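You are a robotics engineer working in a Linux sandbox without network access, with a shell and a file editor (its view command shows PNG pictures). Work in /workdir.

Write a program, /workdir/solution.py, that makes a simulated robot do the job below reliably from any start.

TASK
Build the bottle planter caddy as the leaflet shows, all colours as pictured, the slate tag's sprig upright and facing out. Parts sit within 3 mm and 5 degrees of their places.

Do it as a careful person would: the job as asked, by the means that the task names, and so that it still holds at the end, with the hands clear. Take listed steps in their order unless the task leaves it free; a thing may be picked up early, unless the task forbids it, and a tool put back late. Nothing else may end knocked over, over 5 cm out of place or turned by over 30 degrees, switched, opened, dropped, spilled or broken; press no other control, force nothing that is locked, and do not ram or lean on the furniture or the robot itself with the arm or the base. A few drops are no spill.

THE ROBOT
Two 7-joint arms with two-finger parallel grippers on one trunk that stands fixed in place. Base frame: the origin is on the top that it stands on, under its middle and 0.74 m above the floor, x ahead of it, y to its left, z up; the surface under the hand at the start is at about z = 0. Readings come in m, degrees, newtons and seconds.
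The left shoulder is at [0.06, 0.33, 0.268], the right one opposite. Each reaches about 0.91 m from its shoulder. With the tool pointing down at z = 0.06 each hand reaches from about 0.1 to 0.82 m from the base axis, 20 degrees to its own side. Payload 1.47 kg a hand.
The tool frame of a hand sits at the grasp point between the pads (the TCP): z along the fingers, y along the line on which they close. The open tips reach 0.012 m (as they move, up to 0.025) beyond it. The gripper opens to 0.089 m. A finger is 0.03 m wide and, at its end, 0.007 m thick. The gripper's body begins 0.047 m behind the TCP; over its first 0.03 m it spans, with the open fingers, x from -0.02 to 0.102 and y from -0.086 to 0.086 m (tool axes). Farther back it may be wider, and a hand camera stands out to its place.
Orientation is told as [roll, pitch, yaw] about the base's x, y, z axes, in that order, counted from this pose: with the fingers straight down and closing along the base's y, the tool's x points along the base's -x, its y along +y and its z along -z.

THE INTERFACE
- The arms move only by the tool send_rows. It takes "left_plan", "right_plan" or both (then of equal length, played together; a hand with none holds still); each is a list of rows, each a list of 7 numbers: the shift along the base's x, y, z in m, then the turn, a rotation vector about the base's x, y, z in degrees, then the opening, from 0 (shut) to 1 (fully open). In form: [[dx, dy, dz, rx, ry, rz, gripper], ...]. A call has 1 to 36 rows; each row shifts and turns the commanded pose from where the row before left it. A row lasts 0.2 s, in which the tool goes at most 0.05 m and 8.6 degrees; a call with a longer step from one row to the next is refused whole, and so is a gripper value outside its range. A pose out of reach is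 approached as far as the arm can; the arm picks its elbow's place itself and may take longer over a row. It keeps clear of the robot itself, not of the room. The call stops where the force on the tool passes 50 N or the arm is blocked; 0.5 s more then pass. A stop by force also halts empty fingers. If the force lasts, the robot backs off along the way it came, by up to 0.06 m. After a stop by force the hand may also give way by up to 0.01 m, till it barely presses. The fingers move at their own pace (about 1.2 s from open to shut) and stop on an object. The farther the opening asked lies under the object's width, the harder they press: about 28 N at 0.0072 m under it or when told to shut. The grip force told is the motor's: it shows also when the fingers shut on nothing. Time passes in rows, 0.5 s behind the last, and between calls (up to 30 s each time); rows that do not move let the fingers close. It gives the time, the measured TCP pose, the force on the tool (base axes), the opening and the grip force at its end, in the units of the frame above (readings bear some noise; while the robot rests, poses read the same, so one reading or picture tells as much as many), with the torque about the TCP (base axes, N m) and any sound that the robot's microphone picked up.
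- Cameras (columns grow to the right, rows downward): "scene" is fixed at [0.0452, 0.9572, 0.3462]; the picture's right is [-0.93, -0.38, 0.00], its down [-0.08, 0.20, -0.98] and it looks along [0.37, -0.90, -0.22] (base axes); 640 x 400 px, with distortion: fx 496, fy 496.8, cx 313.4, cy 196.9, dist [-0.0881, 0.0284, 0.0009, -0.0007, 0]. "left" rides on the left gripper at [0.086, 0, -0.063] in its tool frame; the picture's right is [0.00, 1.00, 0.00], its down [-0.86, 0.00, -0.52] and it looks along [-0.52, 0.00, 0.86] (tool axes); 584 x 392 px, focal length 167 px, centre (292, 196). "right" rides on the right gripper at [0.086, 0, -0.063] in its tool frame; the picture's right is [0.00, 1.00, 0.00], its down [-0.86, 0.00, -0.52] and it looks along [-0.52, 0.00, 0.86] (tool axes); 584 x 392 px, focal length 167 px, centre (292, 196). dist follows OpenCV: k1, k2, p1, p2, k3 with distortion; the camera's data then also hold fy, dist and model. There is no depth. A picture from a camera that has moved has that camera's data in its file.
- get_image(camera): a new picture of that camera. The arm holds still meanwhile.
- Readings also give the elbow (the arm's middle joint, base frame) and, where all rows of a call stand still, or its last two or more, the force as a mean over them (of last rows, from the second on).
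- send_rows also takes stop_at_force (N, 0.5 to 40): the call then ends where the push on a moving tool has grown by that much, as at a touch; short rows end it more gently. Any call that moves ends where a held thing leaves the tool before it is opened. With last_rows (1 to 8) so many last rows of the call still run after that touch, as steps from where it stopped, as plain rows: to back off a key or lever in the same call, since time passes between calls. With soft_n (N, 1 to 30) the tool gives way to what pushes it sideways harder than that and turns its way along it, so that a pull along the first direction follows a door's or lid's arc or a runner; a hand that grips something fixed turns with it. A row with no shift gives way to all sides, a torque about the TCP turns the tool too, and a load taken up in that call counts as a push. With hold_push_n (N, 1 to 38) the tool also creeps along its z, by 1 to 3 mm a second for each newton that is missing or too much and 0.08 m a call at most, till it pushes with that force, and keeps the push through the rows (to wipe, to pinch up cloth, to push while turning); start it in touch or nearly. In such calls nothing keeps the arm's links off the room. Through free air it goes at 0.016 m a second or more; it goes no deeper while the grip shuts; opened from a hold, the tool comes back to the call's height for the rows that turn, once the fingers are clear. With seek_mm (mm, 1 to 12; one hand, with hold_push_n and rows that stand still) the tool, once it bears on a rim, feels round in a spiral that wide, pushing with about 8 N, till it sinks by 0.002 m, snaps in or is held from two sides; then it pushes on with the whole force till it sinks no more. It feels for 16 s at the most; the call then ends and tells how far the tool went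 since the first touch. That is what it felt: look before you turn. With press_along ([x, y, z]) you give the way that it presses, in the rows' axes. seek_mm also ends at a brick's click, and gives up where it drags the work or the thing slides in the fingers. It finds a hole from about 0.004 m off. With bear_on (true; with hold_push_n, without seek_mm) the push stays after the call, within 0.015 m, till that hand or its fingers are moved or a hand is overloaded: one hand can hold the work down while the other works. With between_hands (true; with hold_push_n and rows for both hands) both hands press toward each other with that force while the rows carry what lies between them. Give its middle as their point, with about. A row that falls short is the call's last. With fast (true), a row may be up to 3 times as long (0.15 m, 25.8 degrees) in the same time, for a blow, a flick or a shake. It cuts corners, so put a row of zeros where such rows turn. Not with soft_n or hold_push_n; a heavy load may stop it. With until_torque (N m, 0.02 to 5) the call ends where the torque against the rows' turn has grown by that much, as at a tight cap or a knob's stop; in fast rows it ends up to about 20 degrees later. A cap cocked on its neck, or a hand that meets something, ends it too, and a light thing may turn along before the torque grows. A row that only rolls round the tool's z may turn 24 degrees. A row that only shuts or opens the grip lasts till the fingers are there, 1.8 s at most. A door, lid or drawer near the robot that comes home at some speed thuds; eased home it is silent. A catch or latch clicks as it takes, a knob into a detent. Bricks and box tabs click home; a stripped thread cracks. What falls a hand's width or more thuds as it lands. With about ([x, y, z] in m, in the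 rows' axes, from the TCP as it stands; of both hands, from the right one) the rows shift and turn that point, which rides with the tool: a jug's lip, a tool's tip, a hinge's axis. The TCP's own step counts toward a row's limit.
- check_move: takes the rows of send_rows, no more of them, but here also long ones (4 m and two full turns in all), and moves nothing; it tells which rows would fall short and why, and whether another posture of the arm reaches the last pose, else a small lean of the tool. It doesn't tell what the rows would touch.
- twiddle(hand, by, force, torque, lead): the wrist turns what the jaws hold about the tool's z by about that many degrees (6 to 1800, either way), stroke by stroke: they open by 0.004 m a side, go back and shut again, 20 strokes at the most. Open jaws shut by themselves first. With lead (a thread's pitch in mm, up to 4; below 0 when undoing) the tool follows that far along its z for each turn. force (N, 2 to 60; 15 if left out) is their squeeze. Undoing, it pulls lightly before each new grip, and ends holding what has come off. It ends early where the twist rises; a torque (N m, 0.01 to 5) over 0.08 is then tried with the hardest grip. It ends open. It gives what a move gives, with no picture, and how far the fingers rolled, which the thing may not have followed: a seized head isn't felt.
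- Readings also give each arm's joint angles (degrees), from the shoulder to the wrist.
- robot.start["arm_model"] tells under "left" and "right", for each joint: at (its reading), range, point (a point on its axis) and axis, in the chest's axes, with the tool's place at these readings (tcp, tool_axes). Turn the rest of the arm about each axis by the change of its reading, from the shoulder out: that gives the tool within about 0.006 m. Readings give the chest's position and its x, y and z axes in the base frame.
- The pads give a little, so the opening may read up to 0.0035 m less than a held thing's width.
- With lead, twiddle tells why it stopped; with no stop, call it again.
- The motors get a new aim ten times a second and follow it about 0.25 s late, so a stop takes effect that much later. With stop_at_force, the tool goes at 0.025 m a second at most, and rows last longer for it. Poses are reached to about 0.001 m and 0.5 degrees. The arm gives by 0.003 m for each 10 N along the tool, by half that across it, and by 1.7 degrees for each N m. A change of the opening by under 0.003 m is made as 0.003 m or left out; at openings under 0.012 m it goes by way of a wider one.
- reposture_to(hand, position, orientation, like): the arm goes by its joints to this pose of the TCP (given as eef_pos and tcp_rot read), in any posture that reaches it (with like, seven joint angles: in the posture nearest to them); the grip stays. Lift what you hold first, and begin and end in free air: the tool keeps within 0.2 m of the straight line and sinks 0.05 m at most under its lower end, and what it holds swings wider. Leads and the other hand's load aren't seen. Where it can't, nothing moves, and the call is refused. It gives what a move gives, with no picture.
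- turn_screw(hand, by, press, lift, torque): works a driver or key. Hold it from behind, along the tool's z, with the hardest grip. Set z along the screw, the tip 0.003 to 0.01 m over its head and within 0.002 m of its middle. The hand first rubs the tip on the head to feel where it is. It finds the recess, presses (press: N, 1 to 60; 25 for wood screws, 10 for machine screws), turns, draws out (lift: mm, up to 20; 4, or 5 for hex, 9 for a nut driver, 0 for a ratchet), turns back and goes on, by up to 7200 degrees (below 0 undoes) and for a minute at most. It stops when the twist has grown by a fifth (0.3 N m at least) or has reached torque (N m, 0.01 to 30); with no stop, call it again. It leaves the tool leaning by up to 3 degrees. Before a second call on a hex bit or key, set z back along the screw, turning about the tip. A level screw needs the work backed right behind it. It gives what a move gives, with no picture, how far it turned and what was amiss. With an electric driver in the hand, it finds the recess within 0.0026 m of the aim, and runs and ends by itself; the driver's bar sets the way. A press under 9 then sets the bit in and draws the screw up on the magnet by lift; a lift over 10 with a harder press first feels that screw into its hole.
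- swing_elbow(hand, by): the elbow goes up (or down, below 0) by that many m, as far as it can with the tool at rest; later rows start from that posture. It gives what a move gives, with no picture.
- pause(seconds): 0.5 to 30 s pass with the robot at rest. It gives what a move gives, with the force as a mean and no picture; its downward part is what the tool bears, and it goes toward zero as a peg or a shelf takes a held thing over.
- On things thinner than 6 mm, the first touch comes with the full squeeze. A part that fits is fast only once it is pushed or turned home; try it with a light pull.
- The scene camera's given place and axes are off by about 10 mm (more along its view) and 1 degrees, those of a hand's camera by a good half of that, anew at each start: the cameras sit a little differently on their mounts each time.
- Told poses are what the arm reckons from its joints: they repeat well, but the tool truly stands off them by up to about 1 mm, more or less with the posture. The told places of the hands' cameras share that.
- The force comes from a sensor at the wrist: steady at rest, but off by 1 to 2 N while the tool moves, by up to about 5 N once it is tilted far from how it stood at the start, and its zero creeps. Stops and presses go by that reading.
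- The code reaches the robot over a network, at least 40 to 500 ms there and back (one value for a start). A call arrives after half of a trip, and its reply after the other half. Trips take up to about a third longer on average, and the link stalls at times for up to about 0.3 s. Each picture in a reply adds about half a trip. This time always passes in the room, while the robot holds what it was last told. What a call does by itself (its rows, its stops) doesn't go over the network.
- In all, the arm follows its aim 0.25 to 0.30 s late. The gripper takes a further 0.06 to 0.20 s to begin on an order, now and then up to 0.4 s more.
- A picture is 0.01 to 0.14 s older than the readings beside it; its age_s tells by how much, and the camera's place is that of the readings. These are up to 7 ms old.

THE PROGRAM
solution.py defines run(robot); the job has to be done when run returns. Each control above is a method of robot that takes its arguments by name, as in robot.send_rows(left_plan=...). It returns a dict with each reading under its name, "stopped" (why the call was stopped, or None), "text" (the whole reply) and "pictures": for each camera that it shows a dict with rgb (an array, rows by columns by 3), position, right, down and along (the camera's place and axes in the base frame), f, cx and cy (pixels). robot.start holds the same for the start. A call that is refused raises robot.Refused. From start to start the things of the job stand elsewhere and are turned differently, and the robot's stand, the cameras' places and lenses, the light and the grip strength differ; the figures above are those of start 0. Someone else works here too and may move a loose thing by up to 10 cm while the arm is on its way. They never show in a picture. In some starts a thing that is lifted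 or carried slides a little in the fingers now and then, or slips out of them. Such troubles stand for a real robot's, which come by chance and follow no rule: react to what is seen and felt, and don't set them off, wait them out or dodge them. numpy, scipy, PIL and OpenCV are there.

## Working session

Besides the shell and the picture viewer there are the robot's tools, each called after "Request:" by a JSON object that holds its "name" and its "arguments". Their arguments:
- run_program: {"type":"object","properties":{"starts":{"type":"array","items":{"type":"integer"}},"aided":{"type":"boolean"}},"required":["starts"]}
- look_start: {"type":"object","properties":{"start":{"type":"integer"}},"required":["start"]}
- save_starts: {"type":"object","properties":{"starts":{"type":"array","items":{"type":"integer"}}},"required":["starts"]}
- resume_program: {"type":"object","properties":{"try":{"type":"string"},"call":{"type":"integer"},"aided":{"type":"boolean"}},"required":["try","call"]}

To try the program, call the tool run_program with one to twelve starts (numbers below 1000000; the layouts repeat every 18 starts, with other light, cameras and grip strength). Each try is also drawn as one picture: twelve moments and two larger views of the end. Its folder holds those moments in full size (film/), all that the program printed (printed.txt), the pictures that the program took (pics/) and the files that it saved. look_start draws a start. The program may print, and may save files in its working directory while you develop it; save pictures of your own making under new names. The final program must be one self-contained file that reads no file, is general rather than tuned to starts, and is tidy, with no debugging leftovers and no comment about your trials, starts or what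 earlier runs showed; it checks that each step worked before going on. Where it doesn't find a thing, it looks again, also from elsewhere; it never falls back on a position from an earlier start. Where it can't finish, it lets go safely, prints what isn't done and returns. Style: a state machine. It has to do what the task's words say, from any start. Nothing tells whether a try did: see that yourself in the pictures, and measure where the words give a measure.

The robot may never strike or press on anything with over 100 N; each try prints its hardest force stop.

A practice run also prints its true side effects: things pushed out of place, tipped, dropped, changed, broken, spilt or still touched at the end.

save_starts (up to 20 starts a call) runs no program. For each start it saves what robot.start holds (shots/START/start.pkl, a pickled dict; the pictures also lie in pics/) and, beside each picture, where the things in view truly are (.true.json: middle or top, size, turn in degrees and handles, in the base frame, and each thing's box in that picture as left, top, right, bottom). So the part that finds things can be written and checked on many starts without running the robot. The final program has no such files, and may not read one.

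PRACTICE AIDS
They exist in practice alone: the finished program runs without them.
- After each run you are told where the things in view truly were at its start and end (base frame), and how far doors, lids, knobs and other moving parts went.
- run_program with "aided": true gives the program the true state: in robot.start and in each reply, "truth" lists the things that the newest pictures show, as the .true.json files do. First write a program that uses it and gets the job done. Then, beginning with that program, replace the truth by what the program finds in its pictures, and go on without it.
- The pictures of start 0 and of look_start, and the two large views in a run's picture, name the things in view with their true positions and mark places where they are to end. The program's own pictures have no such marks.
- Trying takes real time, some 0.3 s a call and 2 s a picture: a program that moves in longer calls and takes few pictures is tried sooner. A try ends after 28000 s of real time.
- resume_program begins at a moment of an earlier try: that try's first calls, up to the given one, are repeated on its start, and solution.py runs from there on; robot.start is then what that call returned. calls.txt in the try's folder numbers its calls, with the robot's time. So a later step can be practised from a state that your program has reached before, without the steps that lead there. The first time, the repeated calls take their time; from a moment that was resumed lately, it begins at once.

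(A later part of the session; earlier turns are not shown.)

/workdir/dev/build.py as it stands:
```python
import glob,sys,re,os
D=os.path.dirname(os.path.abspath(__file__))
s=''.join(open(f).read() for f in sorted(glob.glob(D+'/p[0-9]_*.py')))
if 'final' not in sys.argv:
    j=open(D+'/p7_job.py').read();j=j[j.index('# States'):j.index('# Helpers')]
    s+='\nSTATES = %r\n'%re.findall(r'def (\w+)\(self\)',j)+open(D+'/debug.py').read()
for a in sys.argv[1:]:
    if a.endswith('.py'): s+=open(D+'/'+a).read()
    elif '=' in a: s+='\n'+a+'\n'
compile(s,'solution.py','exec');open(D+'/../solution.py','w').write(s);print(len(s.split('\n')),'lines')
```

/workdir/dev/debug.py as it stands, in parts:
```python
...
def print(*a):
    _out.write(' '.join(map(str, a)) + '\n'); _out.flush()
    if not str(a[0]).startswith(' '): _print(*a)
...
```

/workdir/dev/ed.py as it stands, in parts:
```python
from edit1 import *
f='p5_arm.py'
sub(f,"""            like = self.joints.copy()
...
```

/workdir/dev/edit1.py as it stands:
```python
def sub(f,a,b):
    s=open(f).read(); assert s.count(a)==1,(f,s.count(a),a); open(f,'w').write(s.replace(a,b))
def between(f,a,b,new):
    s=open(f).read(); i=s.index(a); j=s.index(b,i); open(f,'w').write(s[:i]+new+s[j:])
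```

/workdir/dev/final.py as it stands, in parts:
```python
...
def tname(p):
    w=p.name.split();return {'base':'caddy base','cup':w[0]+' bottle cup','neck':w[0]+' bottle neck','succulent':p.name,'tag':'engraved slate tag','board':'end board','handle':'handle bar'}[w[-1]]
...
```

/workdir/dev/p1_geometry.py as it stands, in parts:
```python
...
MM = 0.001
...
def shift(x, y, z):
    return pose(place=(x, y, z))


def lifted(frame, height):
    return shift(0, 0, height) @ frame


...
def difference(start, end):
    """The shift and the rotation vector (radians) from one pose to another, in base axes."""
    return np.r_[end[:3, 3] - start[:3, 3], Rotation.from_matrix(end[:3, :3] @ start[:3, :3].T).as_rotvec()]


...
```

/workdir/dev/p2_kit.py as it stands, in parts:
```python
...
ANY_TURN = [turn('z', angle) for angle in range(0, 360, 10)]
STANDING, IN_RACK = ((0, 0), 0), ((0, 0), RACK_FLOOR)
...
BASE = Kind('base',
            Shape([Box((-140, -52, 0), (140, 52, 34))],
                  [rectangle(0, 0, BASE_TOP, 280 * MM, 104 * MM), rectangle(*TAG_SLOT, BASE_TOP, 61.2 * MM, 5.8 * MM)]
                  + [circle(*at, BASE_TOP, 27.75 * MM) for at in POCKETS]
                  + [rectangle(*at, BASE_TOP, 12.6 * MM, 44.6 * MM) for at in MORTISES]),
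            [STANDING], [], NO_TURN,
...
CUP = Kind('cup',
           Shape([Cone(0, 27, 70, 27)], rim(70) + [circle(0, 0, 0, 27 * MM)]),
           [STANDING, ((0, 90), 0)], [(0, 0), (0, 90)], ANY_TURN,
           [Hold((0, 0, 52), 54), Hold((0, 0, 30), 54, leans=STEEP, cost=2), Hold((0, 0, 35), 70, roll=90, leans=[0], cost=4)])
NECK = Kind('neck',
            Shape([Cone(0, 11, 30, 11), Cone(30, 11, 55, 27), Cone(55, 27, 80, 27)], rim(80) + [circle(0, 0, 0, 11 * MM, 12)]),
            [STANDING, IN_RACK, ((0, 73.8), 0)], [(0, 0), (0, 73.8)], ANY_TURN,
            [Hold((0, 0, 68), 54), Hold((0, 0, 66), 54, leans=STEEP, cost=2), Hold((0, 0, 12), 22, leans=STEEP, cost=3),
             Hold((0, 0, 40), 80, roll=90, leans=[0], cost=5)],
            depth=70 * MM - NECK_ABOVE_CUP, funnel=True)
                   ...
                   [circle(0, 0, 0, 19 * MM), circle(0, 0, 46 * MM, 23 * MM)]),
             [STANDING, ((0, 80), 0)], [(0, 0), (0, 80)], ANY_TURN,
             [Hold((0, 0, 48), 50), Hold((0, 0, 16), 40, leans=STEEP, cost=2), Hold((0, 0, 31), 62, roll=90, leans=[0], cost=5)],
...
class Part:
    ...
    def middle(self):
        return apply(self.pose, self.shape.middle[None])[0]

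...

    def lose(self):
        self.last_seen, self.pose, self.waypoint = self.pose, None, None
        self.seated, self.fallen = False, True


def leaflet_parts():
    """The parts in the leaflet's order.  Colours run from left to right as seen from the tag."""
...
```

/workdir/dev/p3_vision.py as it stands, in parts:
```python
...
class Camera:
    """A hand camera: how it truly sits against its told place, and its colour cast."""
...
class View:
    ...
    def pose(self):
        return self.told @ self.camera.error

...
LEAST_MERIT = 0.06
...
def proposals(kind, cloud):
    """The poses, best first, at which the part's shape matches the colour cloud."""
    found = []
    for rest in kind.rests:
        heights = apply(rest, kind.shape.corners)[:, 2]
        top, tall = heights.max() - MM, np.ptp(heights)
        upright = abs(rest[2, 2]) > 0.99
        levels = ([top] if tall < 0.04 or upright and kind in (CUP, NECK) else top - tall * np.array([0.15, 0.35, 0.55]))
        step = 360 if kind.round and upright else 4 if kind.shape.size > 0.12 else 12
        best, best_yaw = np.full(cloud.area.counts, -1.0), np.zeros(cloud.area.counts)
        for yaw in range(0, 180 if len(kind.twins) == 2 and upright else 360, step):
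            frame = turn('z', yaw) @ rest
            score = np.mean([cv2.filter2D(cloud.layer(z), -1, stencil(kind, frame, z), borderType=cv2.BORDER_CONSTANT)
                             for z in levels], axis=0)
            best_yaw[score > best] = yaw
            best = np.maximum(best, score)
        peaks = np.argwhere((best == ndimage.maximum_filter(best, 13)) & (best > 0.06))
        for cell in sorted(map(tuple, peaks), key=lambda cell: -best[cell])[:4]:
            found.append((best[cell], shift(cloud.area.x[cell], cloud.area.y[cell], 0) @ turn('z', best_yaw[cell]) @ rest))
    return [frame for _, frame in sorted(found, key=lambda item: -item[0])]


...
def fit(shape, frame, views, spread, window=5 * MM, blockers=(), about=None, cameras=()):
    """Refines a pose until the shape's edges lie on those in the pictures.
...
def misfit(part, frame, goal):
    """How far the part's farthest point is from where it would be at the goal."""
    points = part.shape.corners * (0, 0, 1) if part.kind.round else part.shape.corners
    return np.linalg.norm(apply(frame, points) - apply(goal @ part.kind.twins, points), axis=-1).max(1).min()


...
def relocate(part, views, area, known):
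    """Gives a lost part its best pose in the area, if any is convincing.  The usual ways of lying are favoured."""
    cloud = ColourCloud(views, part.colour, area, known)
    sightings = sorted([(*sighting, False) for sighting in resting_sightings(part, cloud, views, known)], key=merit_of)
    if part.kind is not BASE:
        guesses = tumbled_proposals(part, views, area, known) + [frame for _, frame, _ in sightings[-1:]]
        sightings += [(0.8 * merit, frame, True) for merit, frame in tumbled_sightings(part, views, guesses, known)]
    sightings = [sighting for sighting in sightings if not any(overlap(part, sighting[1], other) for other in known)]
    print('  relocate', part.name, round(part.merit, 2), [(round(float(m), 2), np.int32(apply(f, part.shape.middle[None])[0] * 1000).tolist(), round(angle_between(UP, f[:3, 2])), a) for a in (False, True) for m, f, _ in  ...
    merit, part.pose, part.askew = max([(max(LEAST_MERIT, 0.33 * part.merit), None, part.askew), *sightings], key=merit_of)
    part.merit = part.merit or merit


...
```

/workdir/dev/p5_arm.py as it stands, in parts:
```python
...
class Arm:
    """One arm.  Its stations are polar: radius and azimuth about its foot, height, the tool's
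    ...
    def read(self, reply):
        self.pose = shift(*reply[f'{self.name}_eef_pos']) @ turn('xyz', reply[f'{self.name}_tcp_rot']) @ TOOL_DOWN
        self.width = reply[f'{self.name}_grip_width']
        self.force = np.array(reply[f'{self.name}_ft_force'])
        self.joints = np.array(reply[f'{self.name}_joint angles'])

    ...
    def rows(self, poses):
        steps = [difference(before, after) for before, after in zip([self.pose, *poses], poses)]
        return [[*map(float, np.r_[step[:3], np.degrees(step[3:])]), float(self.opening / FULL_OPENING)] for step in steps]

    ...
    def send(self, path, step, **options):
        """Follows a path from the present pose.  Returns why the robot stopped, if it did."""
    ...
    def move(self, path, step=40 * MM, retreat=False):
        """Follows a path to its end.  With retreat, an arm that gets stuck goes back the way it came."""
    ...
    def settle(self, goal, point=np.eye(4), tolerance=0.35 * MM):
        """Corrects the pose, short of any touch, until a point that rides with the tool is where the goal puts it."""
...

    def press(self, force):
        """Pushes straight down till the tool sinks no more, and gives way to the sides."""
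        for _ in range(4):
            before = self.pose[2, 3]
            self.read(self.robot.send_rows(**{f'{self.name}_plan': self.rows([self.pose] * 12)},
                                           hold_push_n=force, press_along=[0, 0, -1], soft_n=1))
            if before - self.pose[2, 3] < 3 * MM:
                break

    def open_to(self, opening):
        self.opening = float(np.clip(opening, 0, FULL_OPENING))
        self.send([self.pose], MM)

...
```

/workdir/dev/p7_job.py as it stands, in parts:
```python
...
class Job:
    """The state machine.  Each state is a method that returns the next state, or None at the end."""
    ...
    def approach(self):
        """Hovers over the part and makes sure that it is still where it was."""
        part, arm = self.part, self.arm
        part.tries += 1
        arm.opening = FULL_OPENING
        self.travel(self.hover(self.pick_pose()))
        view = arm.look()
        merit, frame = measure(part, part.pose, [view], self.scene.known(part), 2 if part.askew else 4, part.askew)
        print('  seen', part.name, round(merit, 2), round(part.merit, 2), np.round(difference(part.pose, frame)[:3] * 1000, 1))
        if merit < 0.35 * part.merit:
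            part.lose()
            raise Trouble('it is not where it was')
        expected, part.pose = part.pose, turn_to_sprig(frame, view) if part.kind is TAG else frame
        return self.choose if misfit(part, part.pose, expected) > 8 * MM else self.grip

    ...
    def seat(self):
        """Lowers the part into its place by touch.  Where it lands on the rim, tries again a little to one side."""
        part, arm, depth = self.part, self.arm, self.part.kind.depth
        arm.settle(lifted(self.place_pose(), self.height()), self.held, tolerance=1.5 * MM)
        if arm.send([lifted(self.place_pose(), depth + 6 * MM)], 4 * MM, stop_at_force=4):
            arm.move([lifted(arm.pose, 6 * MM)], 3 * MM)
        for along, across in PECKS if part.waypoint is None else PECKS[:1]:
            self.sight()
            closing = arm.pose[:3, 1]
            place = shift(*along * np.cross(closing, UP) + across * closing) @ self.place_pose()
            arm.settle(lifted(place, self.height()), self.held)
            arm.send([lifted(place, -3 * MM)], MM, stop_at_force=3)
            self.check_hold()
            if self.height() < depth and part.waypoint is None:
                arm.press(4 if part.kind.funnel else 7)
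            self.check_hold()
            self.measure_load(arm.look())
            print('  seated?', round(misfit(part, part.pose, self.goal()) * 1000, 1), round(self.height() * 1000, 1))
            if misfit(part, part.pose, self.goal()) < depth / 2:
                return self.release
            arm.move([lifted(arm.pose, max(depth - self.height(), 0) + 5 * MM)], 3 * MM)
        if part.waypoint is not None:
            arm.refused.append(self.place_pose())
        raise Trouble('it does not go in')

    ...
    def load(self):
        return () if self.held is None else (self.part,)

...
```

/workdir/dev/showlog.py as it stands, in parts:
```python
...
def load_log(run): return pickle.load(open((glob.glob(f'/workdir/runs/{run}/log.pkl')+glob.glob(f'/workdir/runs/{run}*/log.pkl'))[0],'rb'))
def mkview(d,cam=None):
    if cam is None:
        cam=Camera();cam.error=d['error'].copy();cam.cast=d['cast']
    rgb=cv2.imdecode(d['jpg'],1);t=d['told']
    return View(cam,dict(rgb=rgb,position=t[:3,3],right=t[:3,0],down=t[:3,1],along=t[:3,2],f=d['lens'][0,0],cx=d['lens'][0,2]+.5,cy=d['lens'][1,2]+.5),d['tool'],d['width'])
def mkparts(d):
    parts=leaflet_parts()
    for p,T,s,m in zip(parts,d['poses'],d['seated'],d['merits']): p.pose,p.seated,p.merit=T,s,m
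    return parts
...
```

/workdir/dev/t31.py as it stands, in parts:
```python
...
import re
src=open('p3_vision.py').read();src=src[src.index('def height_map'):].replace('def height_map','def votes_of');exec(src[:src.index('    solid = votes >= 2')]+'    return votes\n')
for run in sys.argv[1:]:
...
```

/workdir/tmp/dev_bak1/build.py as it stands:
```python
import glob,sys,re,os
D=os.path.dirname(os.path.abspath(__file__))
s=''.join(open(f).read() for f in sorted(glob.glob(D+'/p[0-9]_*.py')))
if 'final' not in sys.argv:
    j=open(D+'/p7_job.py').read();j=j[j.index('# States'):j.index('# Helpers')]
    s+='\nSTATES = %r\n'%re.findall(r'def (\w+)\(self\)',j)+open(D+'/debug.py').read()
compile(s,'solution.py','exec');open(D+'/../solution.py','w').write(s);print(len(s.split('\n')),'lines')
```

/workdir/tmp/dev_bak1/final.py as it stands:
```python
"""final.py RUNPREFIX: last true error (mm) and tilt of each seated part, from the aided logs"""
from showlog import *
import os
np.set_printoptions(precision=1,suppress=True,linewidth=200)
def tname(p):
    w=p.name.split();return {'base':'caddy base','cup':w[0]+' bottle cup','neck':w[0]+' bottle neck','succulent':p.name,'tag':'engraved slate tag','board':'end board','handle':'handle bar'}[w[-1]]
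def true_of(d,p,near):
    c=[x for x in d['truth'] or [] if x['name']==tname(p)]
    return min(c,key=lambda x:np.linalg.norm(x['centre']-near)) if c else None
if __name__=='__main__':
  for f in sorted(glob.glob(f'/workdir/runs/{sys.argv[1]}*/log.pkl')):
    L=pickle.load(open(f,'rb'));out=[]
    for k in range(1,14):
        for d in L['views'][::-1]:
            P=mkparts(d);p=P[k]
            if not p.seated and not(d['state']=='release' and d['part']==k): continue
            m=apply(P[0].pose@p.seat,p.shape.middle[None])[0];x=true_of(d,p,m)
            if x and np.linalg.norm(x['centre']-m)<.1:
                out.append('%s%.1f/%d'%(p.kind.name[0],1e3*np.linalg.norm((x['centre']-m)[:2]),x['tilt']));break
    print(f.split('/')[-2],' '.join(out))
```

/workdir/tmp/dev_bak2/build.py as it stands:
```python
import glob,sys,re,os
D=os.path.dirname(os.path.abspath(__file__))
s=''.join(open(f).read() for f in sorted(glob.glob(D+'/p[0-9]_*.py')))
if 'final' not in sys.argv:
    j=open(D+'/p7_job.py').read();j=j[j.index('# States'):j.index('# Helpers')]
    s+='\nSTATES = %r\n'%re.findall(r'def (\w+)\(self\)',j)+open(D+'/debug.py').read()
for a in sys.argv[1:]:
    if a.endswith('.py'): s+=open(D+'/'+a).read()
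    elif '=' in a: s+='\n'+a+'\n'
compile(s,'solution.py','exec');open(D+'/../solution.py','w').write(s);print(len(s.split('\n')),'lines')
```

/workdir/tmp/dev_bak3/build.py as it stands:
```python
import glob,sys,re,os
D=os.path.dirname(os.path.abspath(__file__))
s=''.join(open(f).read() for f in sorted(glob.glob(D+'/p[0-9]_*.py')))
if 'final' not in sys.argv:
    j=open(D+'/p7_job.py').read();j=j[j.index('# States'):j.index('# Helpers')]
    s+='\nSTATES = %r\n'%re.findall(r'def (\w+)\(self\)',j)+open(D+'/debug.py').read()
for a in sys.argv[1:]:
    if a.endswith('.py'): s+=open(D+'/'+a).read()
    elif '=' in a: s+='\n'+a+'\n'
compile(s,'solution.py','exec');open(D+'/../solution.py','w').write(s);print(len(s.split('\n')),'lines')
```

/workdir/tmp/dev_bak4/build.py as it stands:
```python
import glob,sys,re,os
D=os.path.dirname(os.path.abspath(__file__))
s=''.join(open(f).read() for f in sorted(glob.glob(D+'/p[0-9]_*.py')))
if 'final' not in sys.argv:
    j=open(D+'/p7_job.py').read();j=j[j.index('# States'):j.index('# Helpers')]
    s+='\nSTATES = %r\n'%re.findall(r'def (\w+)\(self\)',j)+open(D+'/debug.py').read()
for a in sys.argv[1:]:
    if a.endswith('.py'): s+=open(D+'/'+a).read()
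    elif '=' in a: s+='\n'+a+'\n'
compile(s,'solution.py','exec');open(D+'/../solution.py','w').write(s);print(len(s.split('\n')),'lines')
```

View /workdir/tmp/a.png

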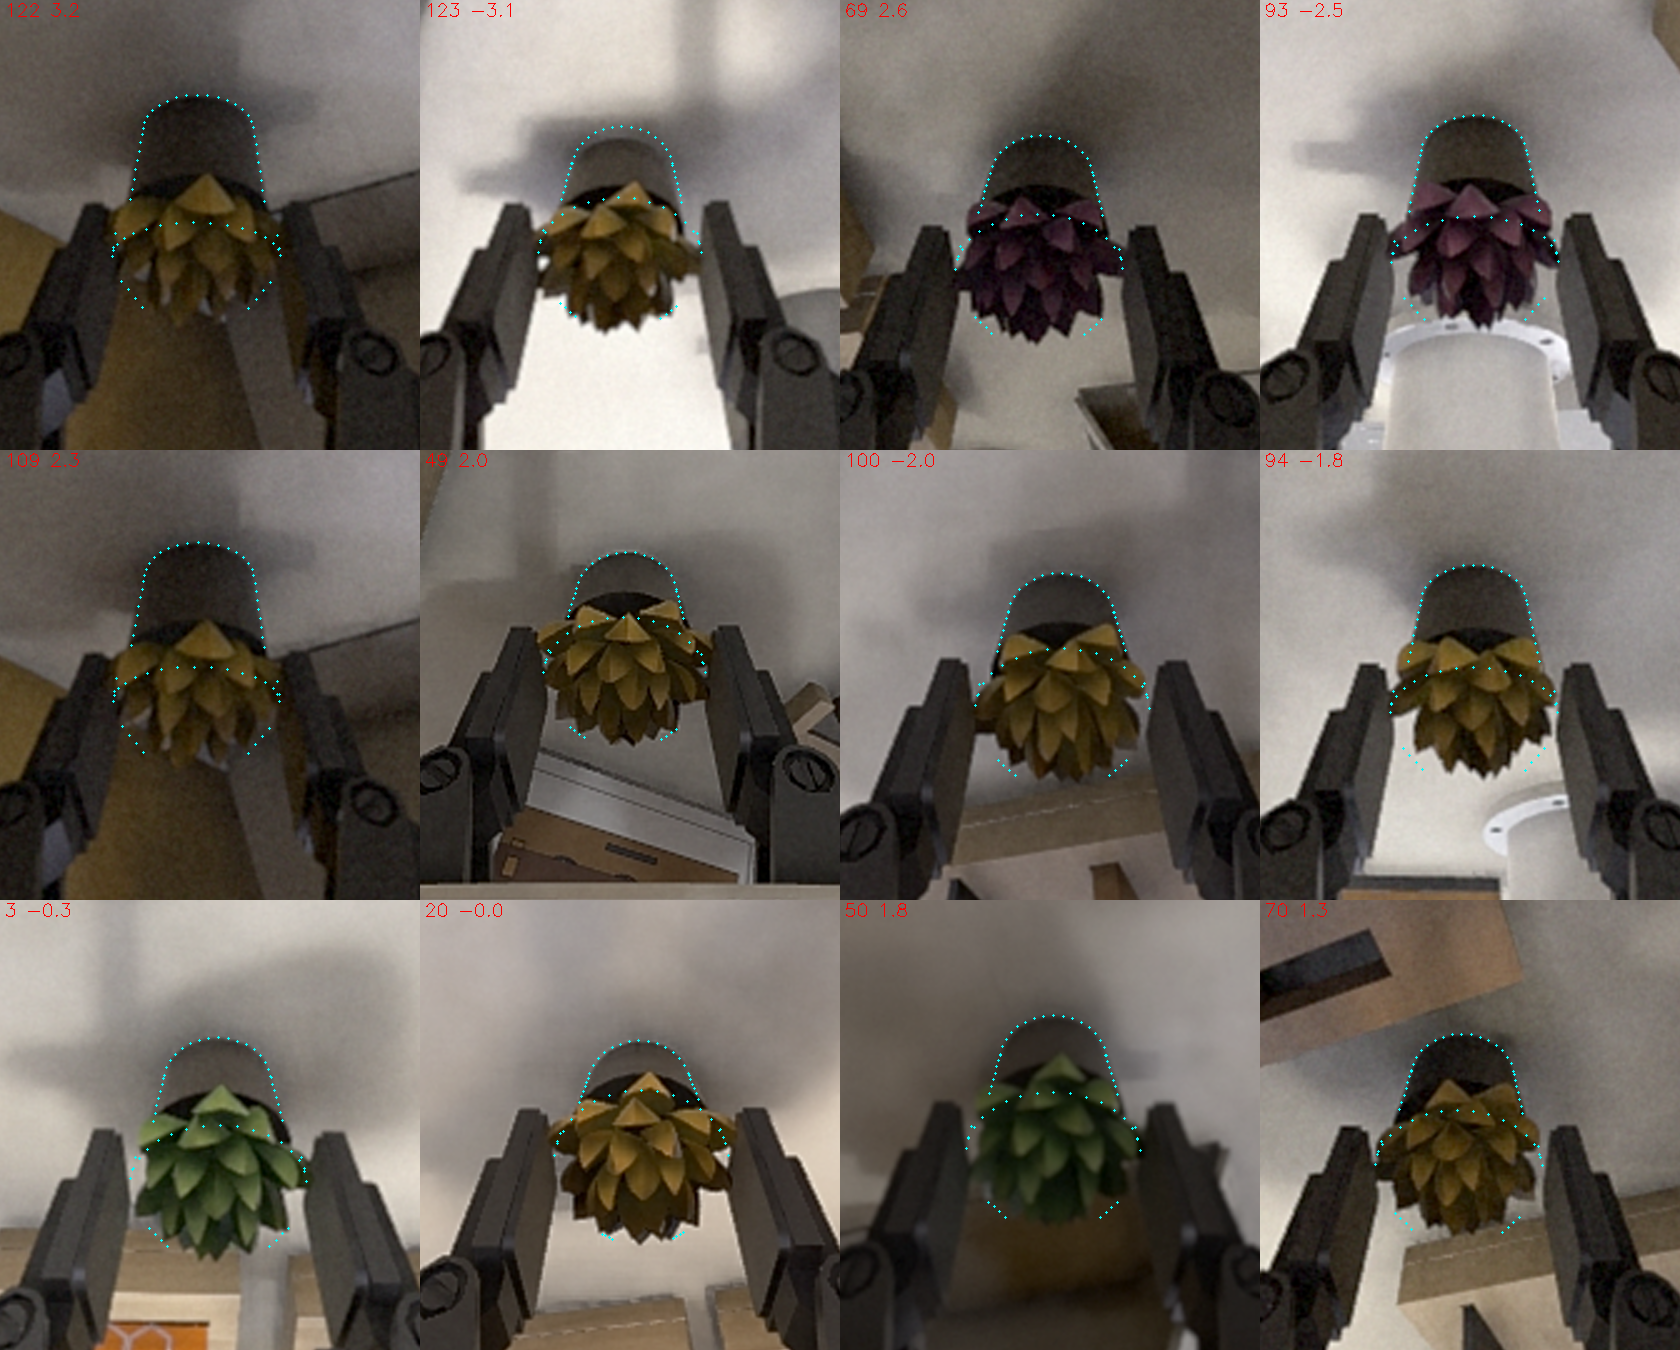

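```bash
cd /workdir/dev && grep cams ../runs/02[67]_start57/log.txt ../runs/02[67]_start52/log.txt ../runs/02[67]_start56/log.txt| cut -c1-200; cat > t47.py <<'EOF'
"""camera error refitted on all views of the base, and what each view says about the base"""
from final import *
for run in sys.argv[1:]:
    L=load_log(run);V=L['views'];cams={}
    for d in V: 
        c=cams.setdefault(d['hand'],Camera());c.error=d['error'].copy();c.cast=d['cast']
    old={h:c.error.copy() for h,c in cams.items()}
    last=mkparts(V[-1])[0];views=[]
    for i,d in enumerate(V):
        P=mkparts(d)
        if d['state'] in('carry','seat','verify','audit','lay_base') and P[0].pose is not None and misfit(P[0],P[0].pose,last.pose)<.006 and np.linalg.norm(d['tool'][:3,3]-last.middle())<.3:
            v=mkview(d,cams[d['hand']]);v.load=[q for q in P[1:] if q.pose is not None];v.i=i;v.d=d
            if d['held'] is not None: P[d['part']].pose=d['tool']@d['held']
            views.append(v)
    views=views[::max(1,len(views)//50)]
    def per(fr):
        out=[]
        for v in views:
            f,s=fit(BASE.shape,fr,[v],(3,3,.3,.05,.05,1),4*MM);out.append(difference(fr,f)[:2]*1e3)
        out=np.array(out);return {h:(np.sqrt(np.mean(np.sum(out[[v.d['hand']==h for v in views]]**2,1))).round(2),sum(v.d['hand']==h for v in views)) for h in cams}
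    f0=fit(BASE.shape,last.pose,views,(10,10,.2,.05,.05,5))[0];before=per(f0)
    f1=fit(BASE.shape,f0,views,(10,10,.2,.05,.05,5),cameras=list(cams.values()))[0]
    print(run,'before',before,'after',per(f1));[print('   ',h,difference(old[h],c.error)*([1e3]*3+[57.3]*3)) for h,c in cams.items()]
EOF
python3 t47.py 027_start57 027_start52 027_start56 025_start46 025_start47 025_start48 2>&1 | sed 's/np.float64//g'
```

```text
../runs/026_start57/log.txt:  cams [array([ 0.2,  3.6, 10.9, -0.1,  0.3, -0.7]), array([ 2.3, -0.3, -3.7,  0.4,  0. ,  0.3])]
../runs/026_start57/log.txt:  cams [array([ 0.3,  3. , 10.8, -0.2,  0.3, -0.7]), array([ 3.8, -1.2, -5.6,  0.2, -0. ,  0.2])]
../runs/027_start57/log.txt:  cams [array([ 0.1,  2.5, 12.1, -0.2,  0.3, -0.6]), array([ 3.3, -0.3, -4.6,  0.4, -0. ,  0.3])]
../runs/027_start57/log.txt:  cams [array([ 0.2,  3.2, 10.9, -0.1,  0.3, -0.6]), array([ 3.8, -1.1, -5.4,  0.2, -0. ,  0.3])]
../runs/026_start52/log.txt:  cams [array([ 0.2, -2.3, -5.8,  0.1, -0.6,  0.3]), array([ 3.7,  4. , -3.6, -0.1, -0.1,  0.7])]
../runs/026_start52/log.txt:  cams [array([-0.4, -3.2, -5.1,  0. , -0.6,  0.3]), array([ 3.7,  4. , -3.6, -0.1, -0.1,  0.7])]
../runs/027_start52/log.txt:  cams [array([ 0.5, -2.2, -5.5,  0.2, -0.6,  0.3]), array([ 3.4,  4. , -3. , -0.1, -0.1,  0.8])]
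../runs/027_start52/log.txt:  cams [array([-0.4, -3.2, -5. ,  0. , -0.6,  0.3]), array([ 3.4,  4. , -3. , -0.1, -0.1,  0.8])]
../runs/026_start56/log.txt:  cams [array([-1.1,  2.8, -7.6,  0. ,  0.5,  0.4]), array([ 1.3,  4.9,  4.4,  0. ,  0.4, -0.5])]
../runs/026_start56/log.txt:  cams [array([-0.7,  3. , -7.6,  0.1,  0.4,  0.3]), array([ 1.7,  3.5,  4.1, -0.1,  0.3, -0.6])]
../runs/027_start56/log.txt:  cams [array([-1.4,  3. , -7.9, -0. ,  0.5,  0.4]), array([ 1.4,  4.8,  4.2, -0. ,  0.4, -0.6])]
../runs/027_start56/log.txt:  cams [array([-1. ,  3.3, -7.9,  0.1,  0.4,  0.3]), array([ 1.5,  3.8,  3.8, -0.1,  0.4, -0.6])]
numpy/_core/fromnumeric.py:3860: RuntimeWarning: Mean of empty slice.
  return _methods._mean(a, axis=axis, dtype=dtype,
numpy/_core/_methods.py:144: RuntimeWarning: invalid value encountered in scalar divide
  ret = ret.dtype.type(ret / rcount)
027_start57 before {'left': ((2.06), 15), 'right': ((0.42), 39)} after {'left': ((2.26), 15), 'right': ((0.37), 39)}
    left [ 0.6 -1.1 -1.2  0.1 -0.  -0.2]
    right [ 0.7 -0.  -0.1 -0.  -0.2  0.1]
027_start52 before {'left': ((0.43), 98), 'right': ((nan), 0)} after {'left': ((0.31), 98), 'right': ((nan), 0)}
    left [-0.5  0.5 -0.6  0.   0.1  0.1]
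    right [0. 0. 0. 0. 0. 0.]
027_start56 before {'left': ((0.26), 46), 'right': ((1.02), 8)} after {'left': ((0.25), 46), 'right': ((1.22), 8)}
    left [-0.1 -0.1  0.2 -0.   0.  -0. ]
    right [-0.   1.4 -0.1  0.4 -0.1  0. ]
025_start46 before {'left': ((0.28), 36), 'right': ((0.53), 37)} after {'left': ((0.25), 36), 'right': ((0.34), 37)}
    left [ 0.  -0.2 -0.1 -0.   0.  -0. ]
    right [-0.3 -0.2  0.1 -0.1  0.1  0.1]
025_start47 before {'left': ((0.31), 53), 'right': ((0.46), 8)} after {'left': ((0.3), 53), 'right': ((0.42), 8)}
    left [ 0.1 -0.2  0.3  0.  -0.   0. ]
    right [-0.1 -0.5  0.5 -0.1  0.  -0.1]
025_start48 before {'left': ((0.51), 26), 'right': ((0.45), 28)} after {'left': ((0.3), 26), 'right': ((0.53), 28)}
    left [ 0.2 -0.1  0.2 -0.1 -0.  -0.1]
    right [-1.6 -0.2  0.6 -0.1  0.4 -0.1]
```

```bash
cd /workdir/dev && grep -n -A12 'view 108$' ../runs/027_start57/log.txt | cut -c1-170; sed -n 1,3p ../runs/027_start57/calls.txt | cut -c1-200; cat > xcentre.py <<'EOF'

def run(robot):
    arm = Arm(robot, 'right'); arm.opening = 0.038; top = arm.pose.copy()
    def truth():
        r = robot.get_image(camera='right')
        return [(x['name'][:6], np.round(np.array(x['centre']) * 1e3).tolist(), x['tilt']) for x in r['truth'] if x['name'] in ('yellow succulent', 'blue bottle neck')]
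    for force in (4, 7, 10):
        for dx, dy in ((0, 0), (0, 7), (3.5, 4), (-3.5, 4)):
            p = shift(dx * MM, dy * MM, -0.02) @ top
            arm.move([p], 5 * MM); arm.settle(p)
            arm.send([lifted(p, -0.02)], MM, stop_at_force=3); a = arm.pose[:3, 3] * 1e3; out = []
            for _ in range(2):
                arm.read(robot.send_rows(right_plan=arm.rows([arm.pose] * 12), hold_push_n=force, press_along=[0, 0, -1], soft_n=1)); out.append(arm.pose[:3, 3] * 1e3)
            print(force, dx, dy, a, out[0], out[1], np.round(arm.force, 1), round(np.degrees(np.linalg.norm(difference(top, arm.pose)[3:])), 1), truth())
            arm.move([lifted(arm.pose, 0.012)], 3 * MM)
EOF
python3 build.py xcentre.py
```

```text
708:    #536 view 108
709-  base 0.56 [ 0.1 -0.4  0.   0.   0.  -0. ]
710-    #537 t875 r n1 d[ 0.  -0.4 -0. ] r[ 0.1 -0.  -0.2] g38 F5 -> p[287.2 -40.8 175.1] w49.6 F[-0.7 -0.6 -0.8] j[ 33 -23  10 151  31  44 100] 
711-    #538 t876 r n1 d[ 0.  -0.4  0.2] r[ 0.1 -0.   0.3] g38 F5 -> p[287.2 -40.7 175.2] w49.6 F[-0.5 -0.5 -0.8] j[ 33 -23  10 151  31  44 100] 
712-    #539 t878 r n1 d[ 0.  -0.4  0.1] r[ 0.1 -0.   0.3] g38 F5 -> p[286.5 -41.2 175. ] w49.6 F[-0.5 -0.7 -0.9] j[ 34 -23  10 152  31  44  99] 
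713-    #540 t879 r n1 d[0.6 0.  0.3] r[-0.3  0.3 -0.2] g38 F5 -> p[287.9 -42.  175.3] w49.6 F[-0.6 -0.4 -1.1] j[ 33 -23  10 151  30  44 100] 
714-    #541 t887 r n36 d[ -0.6   0.6 -35.6] r[ 0.1 -0.  -0.2] g38 F3 -> p[287.6 -40.4 141.4] w49.6 F[-0.7  0.2 -0.2] j[ 34 -18  10 154  34  37  97] stopped in row 36 (ri
715-    #542 t890 r n12 d[0. 0. 0.] r[0. 0. 0.] g38 press -> p[286.9 -39.5 140. ] w49.6 F[-1.3  0.4  2.8] j[ 35 -18  10 154  34  37  97] 
716-    #543 view 109
717-  seated? 3.0 2.2
718- [release] yellow succulent t890 real688
719-    #544 t892 r n1 d[0. 0. 0.] r[ 0. -0. -0.] g59 -> p[286.9 -39.7 139.9] w59.2 F[-0.8 -0.7 -1. ] j[ 35 -18  10 154  34  37  97] 
720-    #545 t894 r n6 d[ 0.   0.  54.7] r[ 0.  0. -0.] g59 -> p[285.7 -40.2 192.5] w59.2 F[-0.6 -0.4 -0.9] j[ 32 -25  10 150  30  48 102] 
1 0.9 s send_rows
2 2.2 s send_rows
3 2.6 s check_move
1999 lines
```

Request:
{"name": "resume_program", "arguments": {"try": "027_start57", "call": 536, "aided": true}}

```text
start 57: the program crashed; ended at 1026 s after 72 calls; force stops 0; side effects: cd plant yellow is still touched; picture: runs/028_start57/film.png
truly, at the start (base frame, m): caddy base middle [0.275, 0.034, 0.017], turned -88.0 degrees; green bottle cup middle [0.234, 0.456, 0.035], turned -172.0 degrees; green bottle neck middle [0.483, 0.358, 0.04], turned 83.0 degrees; green succulent middle [0.394, -0.137, 0.031], turned 153.0 degrees; amber bottle cup middle [0.376, 0.503, 0.035], turned 172.0 degrees; amber bottle neck middle [0.148, 0.202, 0.04], turned 59.0 degrees; purple succulent middle [0.143, -0.053, 0.031], turned 61.0 degrees; blue bottle cup middle [0.359, 0.257, 0.035], turned 93.0 degrees; blue bottle neck middle [0.208, 0.291, 0.04], turned -135.0 degrees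; yellow succulent middle [0.586, -0.213, 0.031], turned -42.0 degrees; end board middle [0.315, -0.25, 0.115], turned 0.0 degrees; end board middle [0.385, -0.25, 0.115], turned 0.0 degrees; handle bar middle [0.406, 0.062, 0.019], turned -83.0 degrees; engraved slate tag middle [0.245, -0.25, 0.037], turned -90.0 degrees; red lantern pane middle [0.392, -0.358, 0.071], turned -90.0 degrees; green lantern pane middle [0.342, -0.358, 0.071], turned -90.0 degrees
truly, at the end (base frame, m): caddy base middle [0.275, 0.034, 0.017], turned -88.0 degrees; green bottle cup middle [0.28, 0.105, 0.049], turned 100.0 degrees; green bottle neck middle [0.28, 0.104, 0.071], turned 34.0 degrees; green succulent middle [0.28, 0.105, 0.111], turned 164.0 degrees; amber bottle cup middle [0.283, 0.035, 0.049], turned 93.0 degrees; amber bottle neck middle [0.282, 0.035, 0.072], turned 60.0 degrees; purple succulent middle [0.282, 0.035, 0.111], turned 72.0 degrees; blue bottle cup middle [0.285, -0.036, 0.049], turned 57.0 degrees; blue bottle neck middle [0.285, -0.036, 0.071], turned 174.0 degrees; yellow succulent middle [0.283, -0.037, 0.117], turned 0.0 degrees; end board middle [0.315, -0.25, 0.115], turned 0.0 degrees; end board middle [0.385, -0.25, 0.115], turned 0.0 degrees; handle bar middle [0.406, 0.062, 0.019], turned -83.0 degrees; engraved slate tag middle [0.245, -0.25, 0.037], turned -90.0 degrees; handle rest middle [0.406, 0.062, 0.006], turned -83.0 degrees; end board rack middle [0.315, -0.25, 0.015], turned -90.0 degrees
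4 0 0 [287.3 -39.5 140.4] [287.  -38.3 139.4] [286.2 -37.  139. ] [-1.3  0.4  4. ] 0.3 [('blue b', [285.0, -35.0, 72.0], 3), ('yellow', [285.0, -36.0, 111.0], 0)]
4 0 7 [287.2 -34.  140.7] [287.  -35.4 139.4] [286.9 -36.6 139. ] [-1.3 -1.4  5. ] 0.5 [('blue b', [285.0, -36.0, 72.0], 2), ('yellow', [286.0, -35.0, 111.0], 0)]
4 3.5 4 [290.2 -36.2 141.7] [288.2 -36.5 140.4] [287.  -36.4 139. ] [-2.7 -1.1  5.1] 0.2 [('blue b', [285.0, -36.0, 72.0], 2), ('yellow', [286.0, -35.0, 111.0], 0)]
4 -3.5 4 [285.3 -36.5 140.1] [286.1 -36.9 139.1] [286.2 -36.8 139. ] [-0.8 -0.3  5.3] 0.4 [('blue b', [285.0, -36.0, 72.0], 1), ('yellow', [285.0, -36.0, 111.0], 0)]
7 0 0 [287.  -39.9 140.4] [286.1 -37.4 139. ] [285.8 -36.9 138.8] [ 0.  -0.6  6.2] 0.5 [('blue b', [285.0, -35.0, 72.0], 2), ('yellow', [285.0, -36.0, 111.0], 0)]
7 0 7 [287.6 -34.1 141. ] [287.2 -36.6 139. ] [287.  -36.5 139. ] [-0.6 -1.   5.9] 0.4 [('blue b', [285.0, -36.0, 72.0], 2), ('yellow', [286.0, -35.0, 111.0], 1)]
7 3.5 4 [290.7 -36.1 142.2] [287.8 -36.3 138.9] [287.4 -36.5 138.8] [-0.6 -0.8  6. ] 0.6 [('blue b', [285.0, -35.0, 72.0], 2), ('yellow', [286.0, -35.0, 111.0], 1)]
7 -3.5 4 [284.4 -36.5 139.5] [286.1 -36.3 138.8] [286.1 -36.3 138.8] [-1.2 -1.   6.8] 0.4 [('blue b', [285.0, -36.0, 72.0], 2), ('yellow', [285.0, -35.0, 111.0], 0)]
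10 0 0 [286.7 -40.  140.2] [285.7 -36.8 138.7] [285.6 -37.  138.7] [-0.8 -0.5  9.8] 0.4 [('blue b', [284.0, -35.0, 72.0], 3), ('yellow', [285.0, -36.0, 111.0], 0)]
Traceback (most recent call last):
  File "solution.py", line 1998, in run
    arm.move([lifted(arm.pose, 0.012)], 3 * MM)
    ~~~~~~~~^^^^^^^^^^^^^^^^^^^^^^^^^^^^^^^^^^^
  File "solution.py", line 1168, in move
    raise Trouble(f'the {self.name} hand did not arrive ({stopped or "out of reach"})')
<run_path>.Trouble: the right hand did not arrive (out of reach)
```

```bash
cd /workdir/dev && cat > e.py <<'EOF'
from edit1 import *
between('p5_arm.py',"    def press(self, force):","    def open_to","""    def press(self, force=7):
        \"\"\"Pushes straight down and gives way to the sides till the tool has come to rest.  Then eases off.\"\"\"
        for _ in range(5):
            before = self.pose
            self.read(self.robot.send_rows(**{f'{self.name}_plan': self.rows([self.pose] * 12)},
                                           hold_push_n=force, press_along=[0, 0, -1], soft_n=1))
            if np.linalg.norm((self.pose - before)[:3, 3]) < MM:
                break
        self.send([lifted(self.pose, 0.4 * MM * force)], 4 * MM)

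""")
sub('p7_job.py',"arm.press(4 if part.kind.funnel else 7)","arm.press()")
EOF
python3 e.py; cat > t48.py <<'EOF'
from final import *
import collections
C=collections.defaultdict(list)
for f in sorted(glob.glob('/workdir/runs/0[12]*/log.pkl')):
    run=f.split('/')[-2]
    if int(run[:3])<17: continue
    V=pickle.load(open(f,'rb'))['views'];seen=set()
    for i,d in enumerate(V):
        if d['state'] in('search','inspect') and d['truth'] and d['part']:
            p=leaflet_parts()[d['part']]
            for x in d['truth']:
                if x['name']==tname(p) and x['tilt']>5:
                    key=(d['part'],tuple(np.round(x['centre'],2)))
                    if key not in seen: seen.add(key);C[p.kind.name].append((x['tilt'],int(x['centre'][2]*1e3)))
for k,v in C.items(): print(k,sorted(v))
EOF
python3 t48.py; python3 showlog.py 027_start21 3 1 78n 79n 80n 81n 82n 83n; cat rl.py
```

```text
succulent [(7, 111), (16, 112), (81, 23), (81, 24), (81, 24), (81, 24), (81, 24), (81, 24), (81, 24), (81, 24), (81, 24), (81, 24), (81, 24), (81, 24), (81, 24), (81, 24), (81, 24), (82, 23), (82, 23), (82, 23)]
neck [(72, 102), (73, 21), (73, 21), (73, 21), (73, 21), (73, 21), (73, 21), (74, 22), (75, 21), (75, 21), (75, 21), (180, 40)]
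cup [(20, 59), (90, -60740), (90, 27), (90, 27), (90, 27), (90, 27), (90, 27), (90, 27), (90, 27), (90, 27), (90, 27), (90, 27), (90, 27), (90, 27), (90, 27), (90, 27), (90, 27), (90, 27), (90, 27), (90, 27), (90, 27), (90, 27), (104, -60748)]
end board [(7, 114), (10, 117), (16, 131), (29, 121), (29, 121), (32, 118), (40, 105), (79, 25), (79, 26), (90, 6), (90, 6), (90, 14), (106, 34)]
tag [(19, 45), (90, 3)]
"""offline relocate on logged episodes: rl.py PREFIX state [indices]"""
from drops import *
import time
for n,(run,L,idx,k,P,x) in enumerate(episodes(sys.argv[1],(sys.argv[2],))):
    if len(sys.argv)>3 and str(n) not in sys.argv[3:]: continue
    p=P[k];p.fallen=True;V=[mkview(L['views'][i]) for i in idx];sc=Scene(P,[])
    if x is None: continue
    print(n,run,idx[0],p.name,'true',np.int32(np.array(x['centre'])*1e3).tolist(),x['tilt'],end=' ')
    c,r=(p.middle()[:2],p.shape.size+.06) if sys.argv[2]=='inspect' else (np.mean([v.tool[:2,3] for v in V],0),.4)
    t0=time.time();relocate(p,V,Area(c-r,c+r),sc.known(p))
    if p.pose is None or np.linalg.norm(p.middle()-x['centre'])>.005: print('   ^^^ BAD')
```

View /workdir/tmp/a.png

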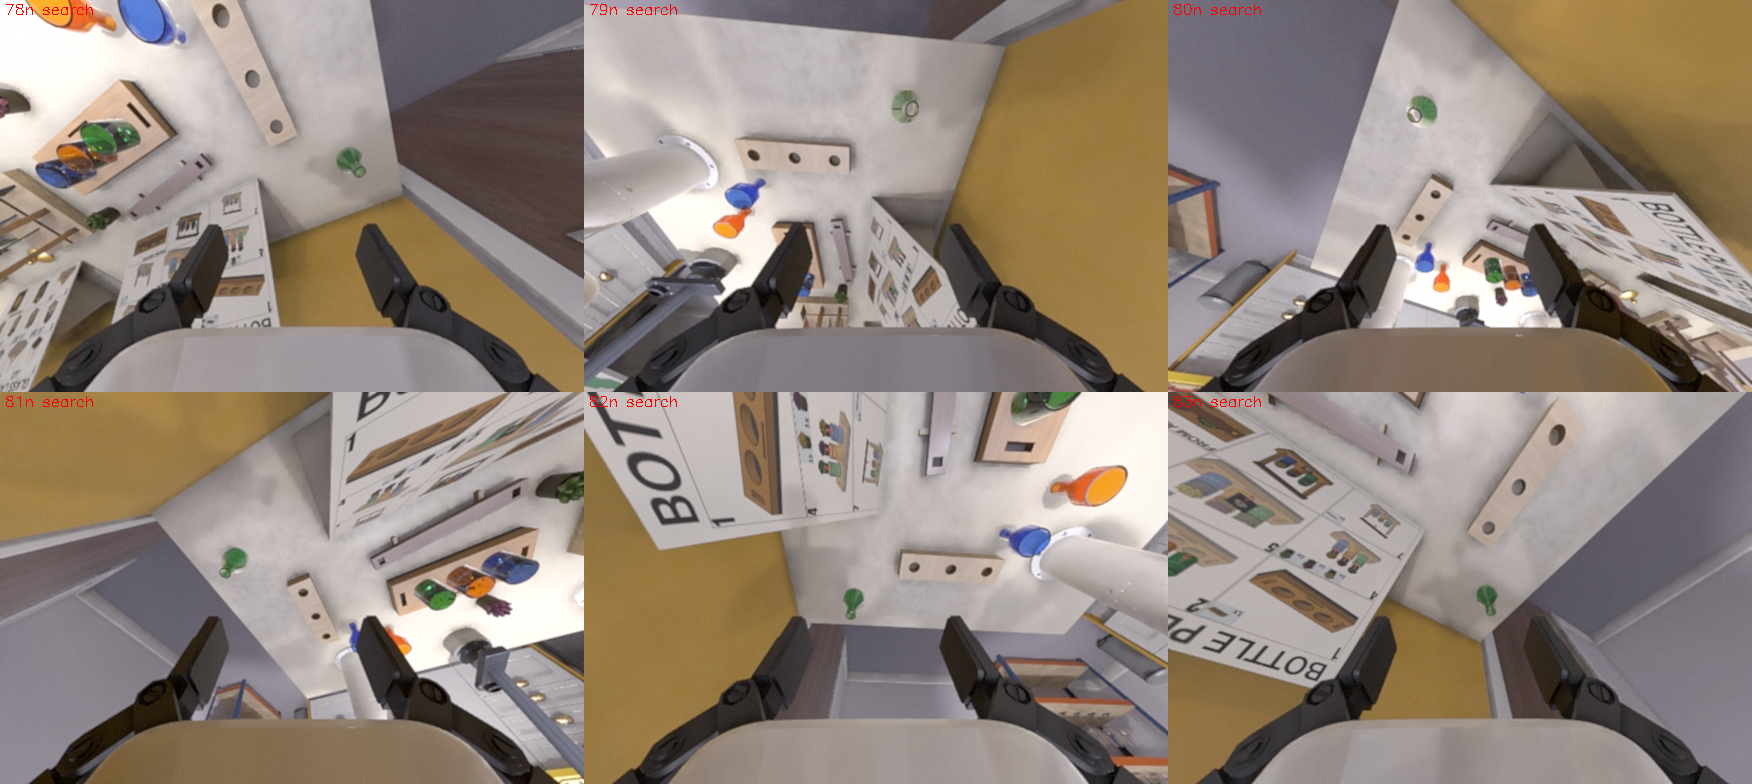

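```bash
cd /workdir/dev && cat > e.py <<'EOF'
from edit1 import *
sub('p2_kit.py',"[STANDING, IN_RACK, ((0, 73.8), 0)], [(0, 0), (0, 73.8)], ANY_TURN,","[STANDING, IN_RACK, ((0, 73.8), 0), ((0, 180), 0)], [(0, 0), (0, 73.8), (0, 90)], ANY_TURN,")
sub('p2_kit.py',"[STANDING, ((0, 80), 0)], [(0, 0), (0, 80)], ANY_TURN,","[STANDING, ((0, 80), 0)], [(0, 0), (0, 80), (0, 90)], ANY_TURN,")
sub('p3_vision.py',"levels = ([top] if tall < 0.04 or upright and kind in (CUP, NECK) else top - tall * np.array([0.15, 0.35, 0.55]))","levels = [top] if tall < 0.04 or rest[2, 2] > 0.99 and kind in (CUP, NECK) else top - tall * np.array([0.15, 0.35, 0.55])")
EOF
python3 e.py; python3 rl.py 027_start21 search | cut -c1-220; cat > xresume.py <<'EOF'

# ---- development only: go on from a logged view (RESUME = (run, view index)); resume_program at that view's call
def _survey(self):
    L = pickle.load(open('/workdir/runs/%s/log.pkl' % RESUME[0], 'rb')); V = L['views']; d = V[RESUME[1]]
    first = next(v for v in V if v['state'] != 'survey')
    for p, T, T0, s, m in zip(self.parts, d['poses'], first['poses'], d['seated'], d['merits']):
        p.pose, p.seated, p.merit, p.origin = T, s, m, T0
        if T is None: p.last_seen, p.fallen, p.askew = next(v['poses'][self.parts.index(p)] for v in V[RESUME[1]::-1] if v['poses'][self.parts.index(p)] is not None), True, True
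    self.base.origin = None
    for v in V[:RESUME[1] + 1]:
        a = next(a for a in self.arms if a.name == v['hand']); a.camera.error, a.camera.cast = v['error'], v['cast']
    self.arms.sort(key=lambda a: a.name != d['hand'])
    self.scene.gaps = np.float32(L['gaps']); self.scene.wall = L['wall']
    return self.choose
Job.survey = _survey
EOF
grep -E 'view 78$' ../runs/027_start21/log.txt
```

```text
0 027_start21 46 green cup true [294, 466, 35] 0   relocate green cup 0.25 [(0.25, [294, 465, 33], 0, False), (0.23, [293, 466, 32], 179, True)]
1 027_start21 78 green neck true [531, 478, 40] 180   relocate green neck 0.39 [(0.14, [530, 478, 40], 180, False), (0.12, [530, 478, 40], 180, True)]
    #352 view 78
```

```bash
cd /workdir/dev && cat > e.py <<'EOF'
from edit1 import *
sub('p3_vision.py',"""    merit, part.pose, part.askew = max([(max(LEAST_MERIT, 0.33 * part.merit), None, part.askew), *sightings], key=merit_of)
""","""    merit, part.pose, part.askew = max([(max(LEAST_MERIT, part.least_merit()), None, part.askew), *sightings], key=merit_of)
""")
sub('p2_kit.py',"""    def lose(self):""","""    def least_merit(self):
        \"\"\"How well a picture has to show it to be believed.  A part that has given trouble may lie so that it shows badly.\"\"\"
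        return 0.37 * self.merit * 0.94 ** self.tries

    def lose(self):""")
sub('p7_job.py',"if merit < 0.35 * part.merit:","if merit < part.least_merit():")
EOF
python3 e.py; python3 build.py xresume.py "RESUME=('027_start21',78)"
```

```text
2006 lines
```

Request:
{"name": "resume_program", "arguments": {"try": "027_start21", "call": 352, "aided": true}}

```text
start 21: the program ran to its end; ended at 1583 s after 525 calls; force stops 0; side effects: none; picture: runs/029_start21/film.png
truly, at the start (base frame, m): caddy base middle [0.275, 0.034, 0.017], turned -88.0 degrees; green bottle cup middle [0.234, 0.456, 0.035], turned -172.0 degrees; green bottle neck middle [0.483, 0.358, 0.04], turned 83.0 degrees; green succulent middle [0.394, -0.137, 0.031], turned 153.0 degrees; amber bottle cup middle [0.376, 0.503, 0.035], turned 172.0 degrees; amber bottle neck middle [0.148, 0.202, 0.04], turned 59.0 degrees; purple succulent middle [0.143, -0.053, 0.031], turned 61.0 degrees; blue bottle cup middle [0.359, 0.257, 0.035], turned 93.0 degrees; blue bottle neck middle [0.208, 0.291, 0.04], turned -135.0 degrees; yellow succulent middle [0.586, -0.213, 0.031], turned -42.0 degrees; end board middle [0.315, -0.25, 0.115], turned 0.0 degrees; end board middle [0.385, -0.25, 0.115], turned 0.0 degrees; handle bar middle [0.406, 0.062, 0.019], turned -83.0 degrees; engraved slate tag middle [0.245, -0.25, 0.037], turned -90.0 degrees; red lantern pane middle [0.392, -0.358, 0.071], turned -90.0 degrees; green lantern pane middle [0.342, -0.358, 0.071], turned -90.0 degrees
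truly, at the end (base frame, m): caddy base middle [0.275, 0.034, 0.017], turned -88.0 degrees; green bottle cup middle [0.28, 0.105, 0.049], turned 106.0 degrees; green bottle neck middle [0.28, 0.104, 0.071], turned 16.0 degrees; green succulent middle [0.279, 0.106, 0.111], turned 164.0 degrees; amber bottle cup middle [0.282, 0.035, 0.049], turned 94.0 degrees; amber bottle neck middle [0.282, 0.035, 0.071], turned 50.0 degrees; purple succulent middle [0.281, 0.036, 0.111], turned 103.0 degrees; blue bottle cup middle [0.285, -0.035, 0.049], turned 54.0 degrees; blue bottle neck middle [0.285, -0.034, 0.072], turned 177.0 degrees; yellow succulent middle [0.285, -0.035, 0.111], turned -7.0 degrees; end board middle [0.271, 0.156, 0.117], turned 92.0 degrees; end board middle [0.278, -0.088, 0.117], turned 92.0 degrees; handle bar middle [0.274, 0.034, 0.207], turned -88.0 degrees; engraved slate tag middle [0.235, 0.032, 0.039], turned -88.0 degrees; grooved post middle [0.343, -0.77, 0.075], turned -90.0 degrees; post rack middle [0.315, -0.77, 0.015], turned -90.0 degrees
truly, parts that move: door lever turns from 0 (shut) to 40 (open) degrees: -0 at the start, -0 to -0 on the way, -0 at the end
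The caddy is built.
sim 1583.0 MB 327 cpu 47 real 1179 views 101
```

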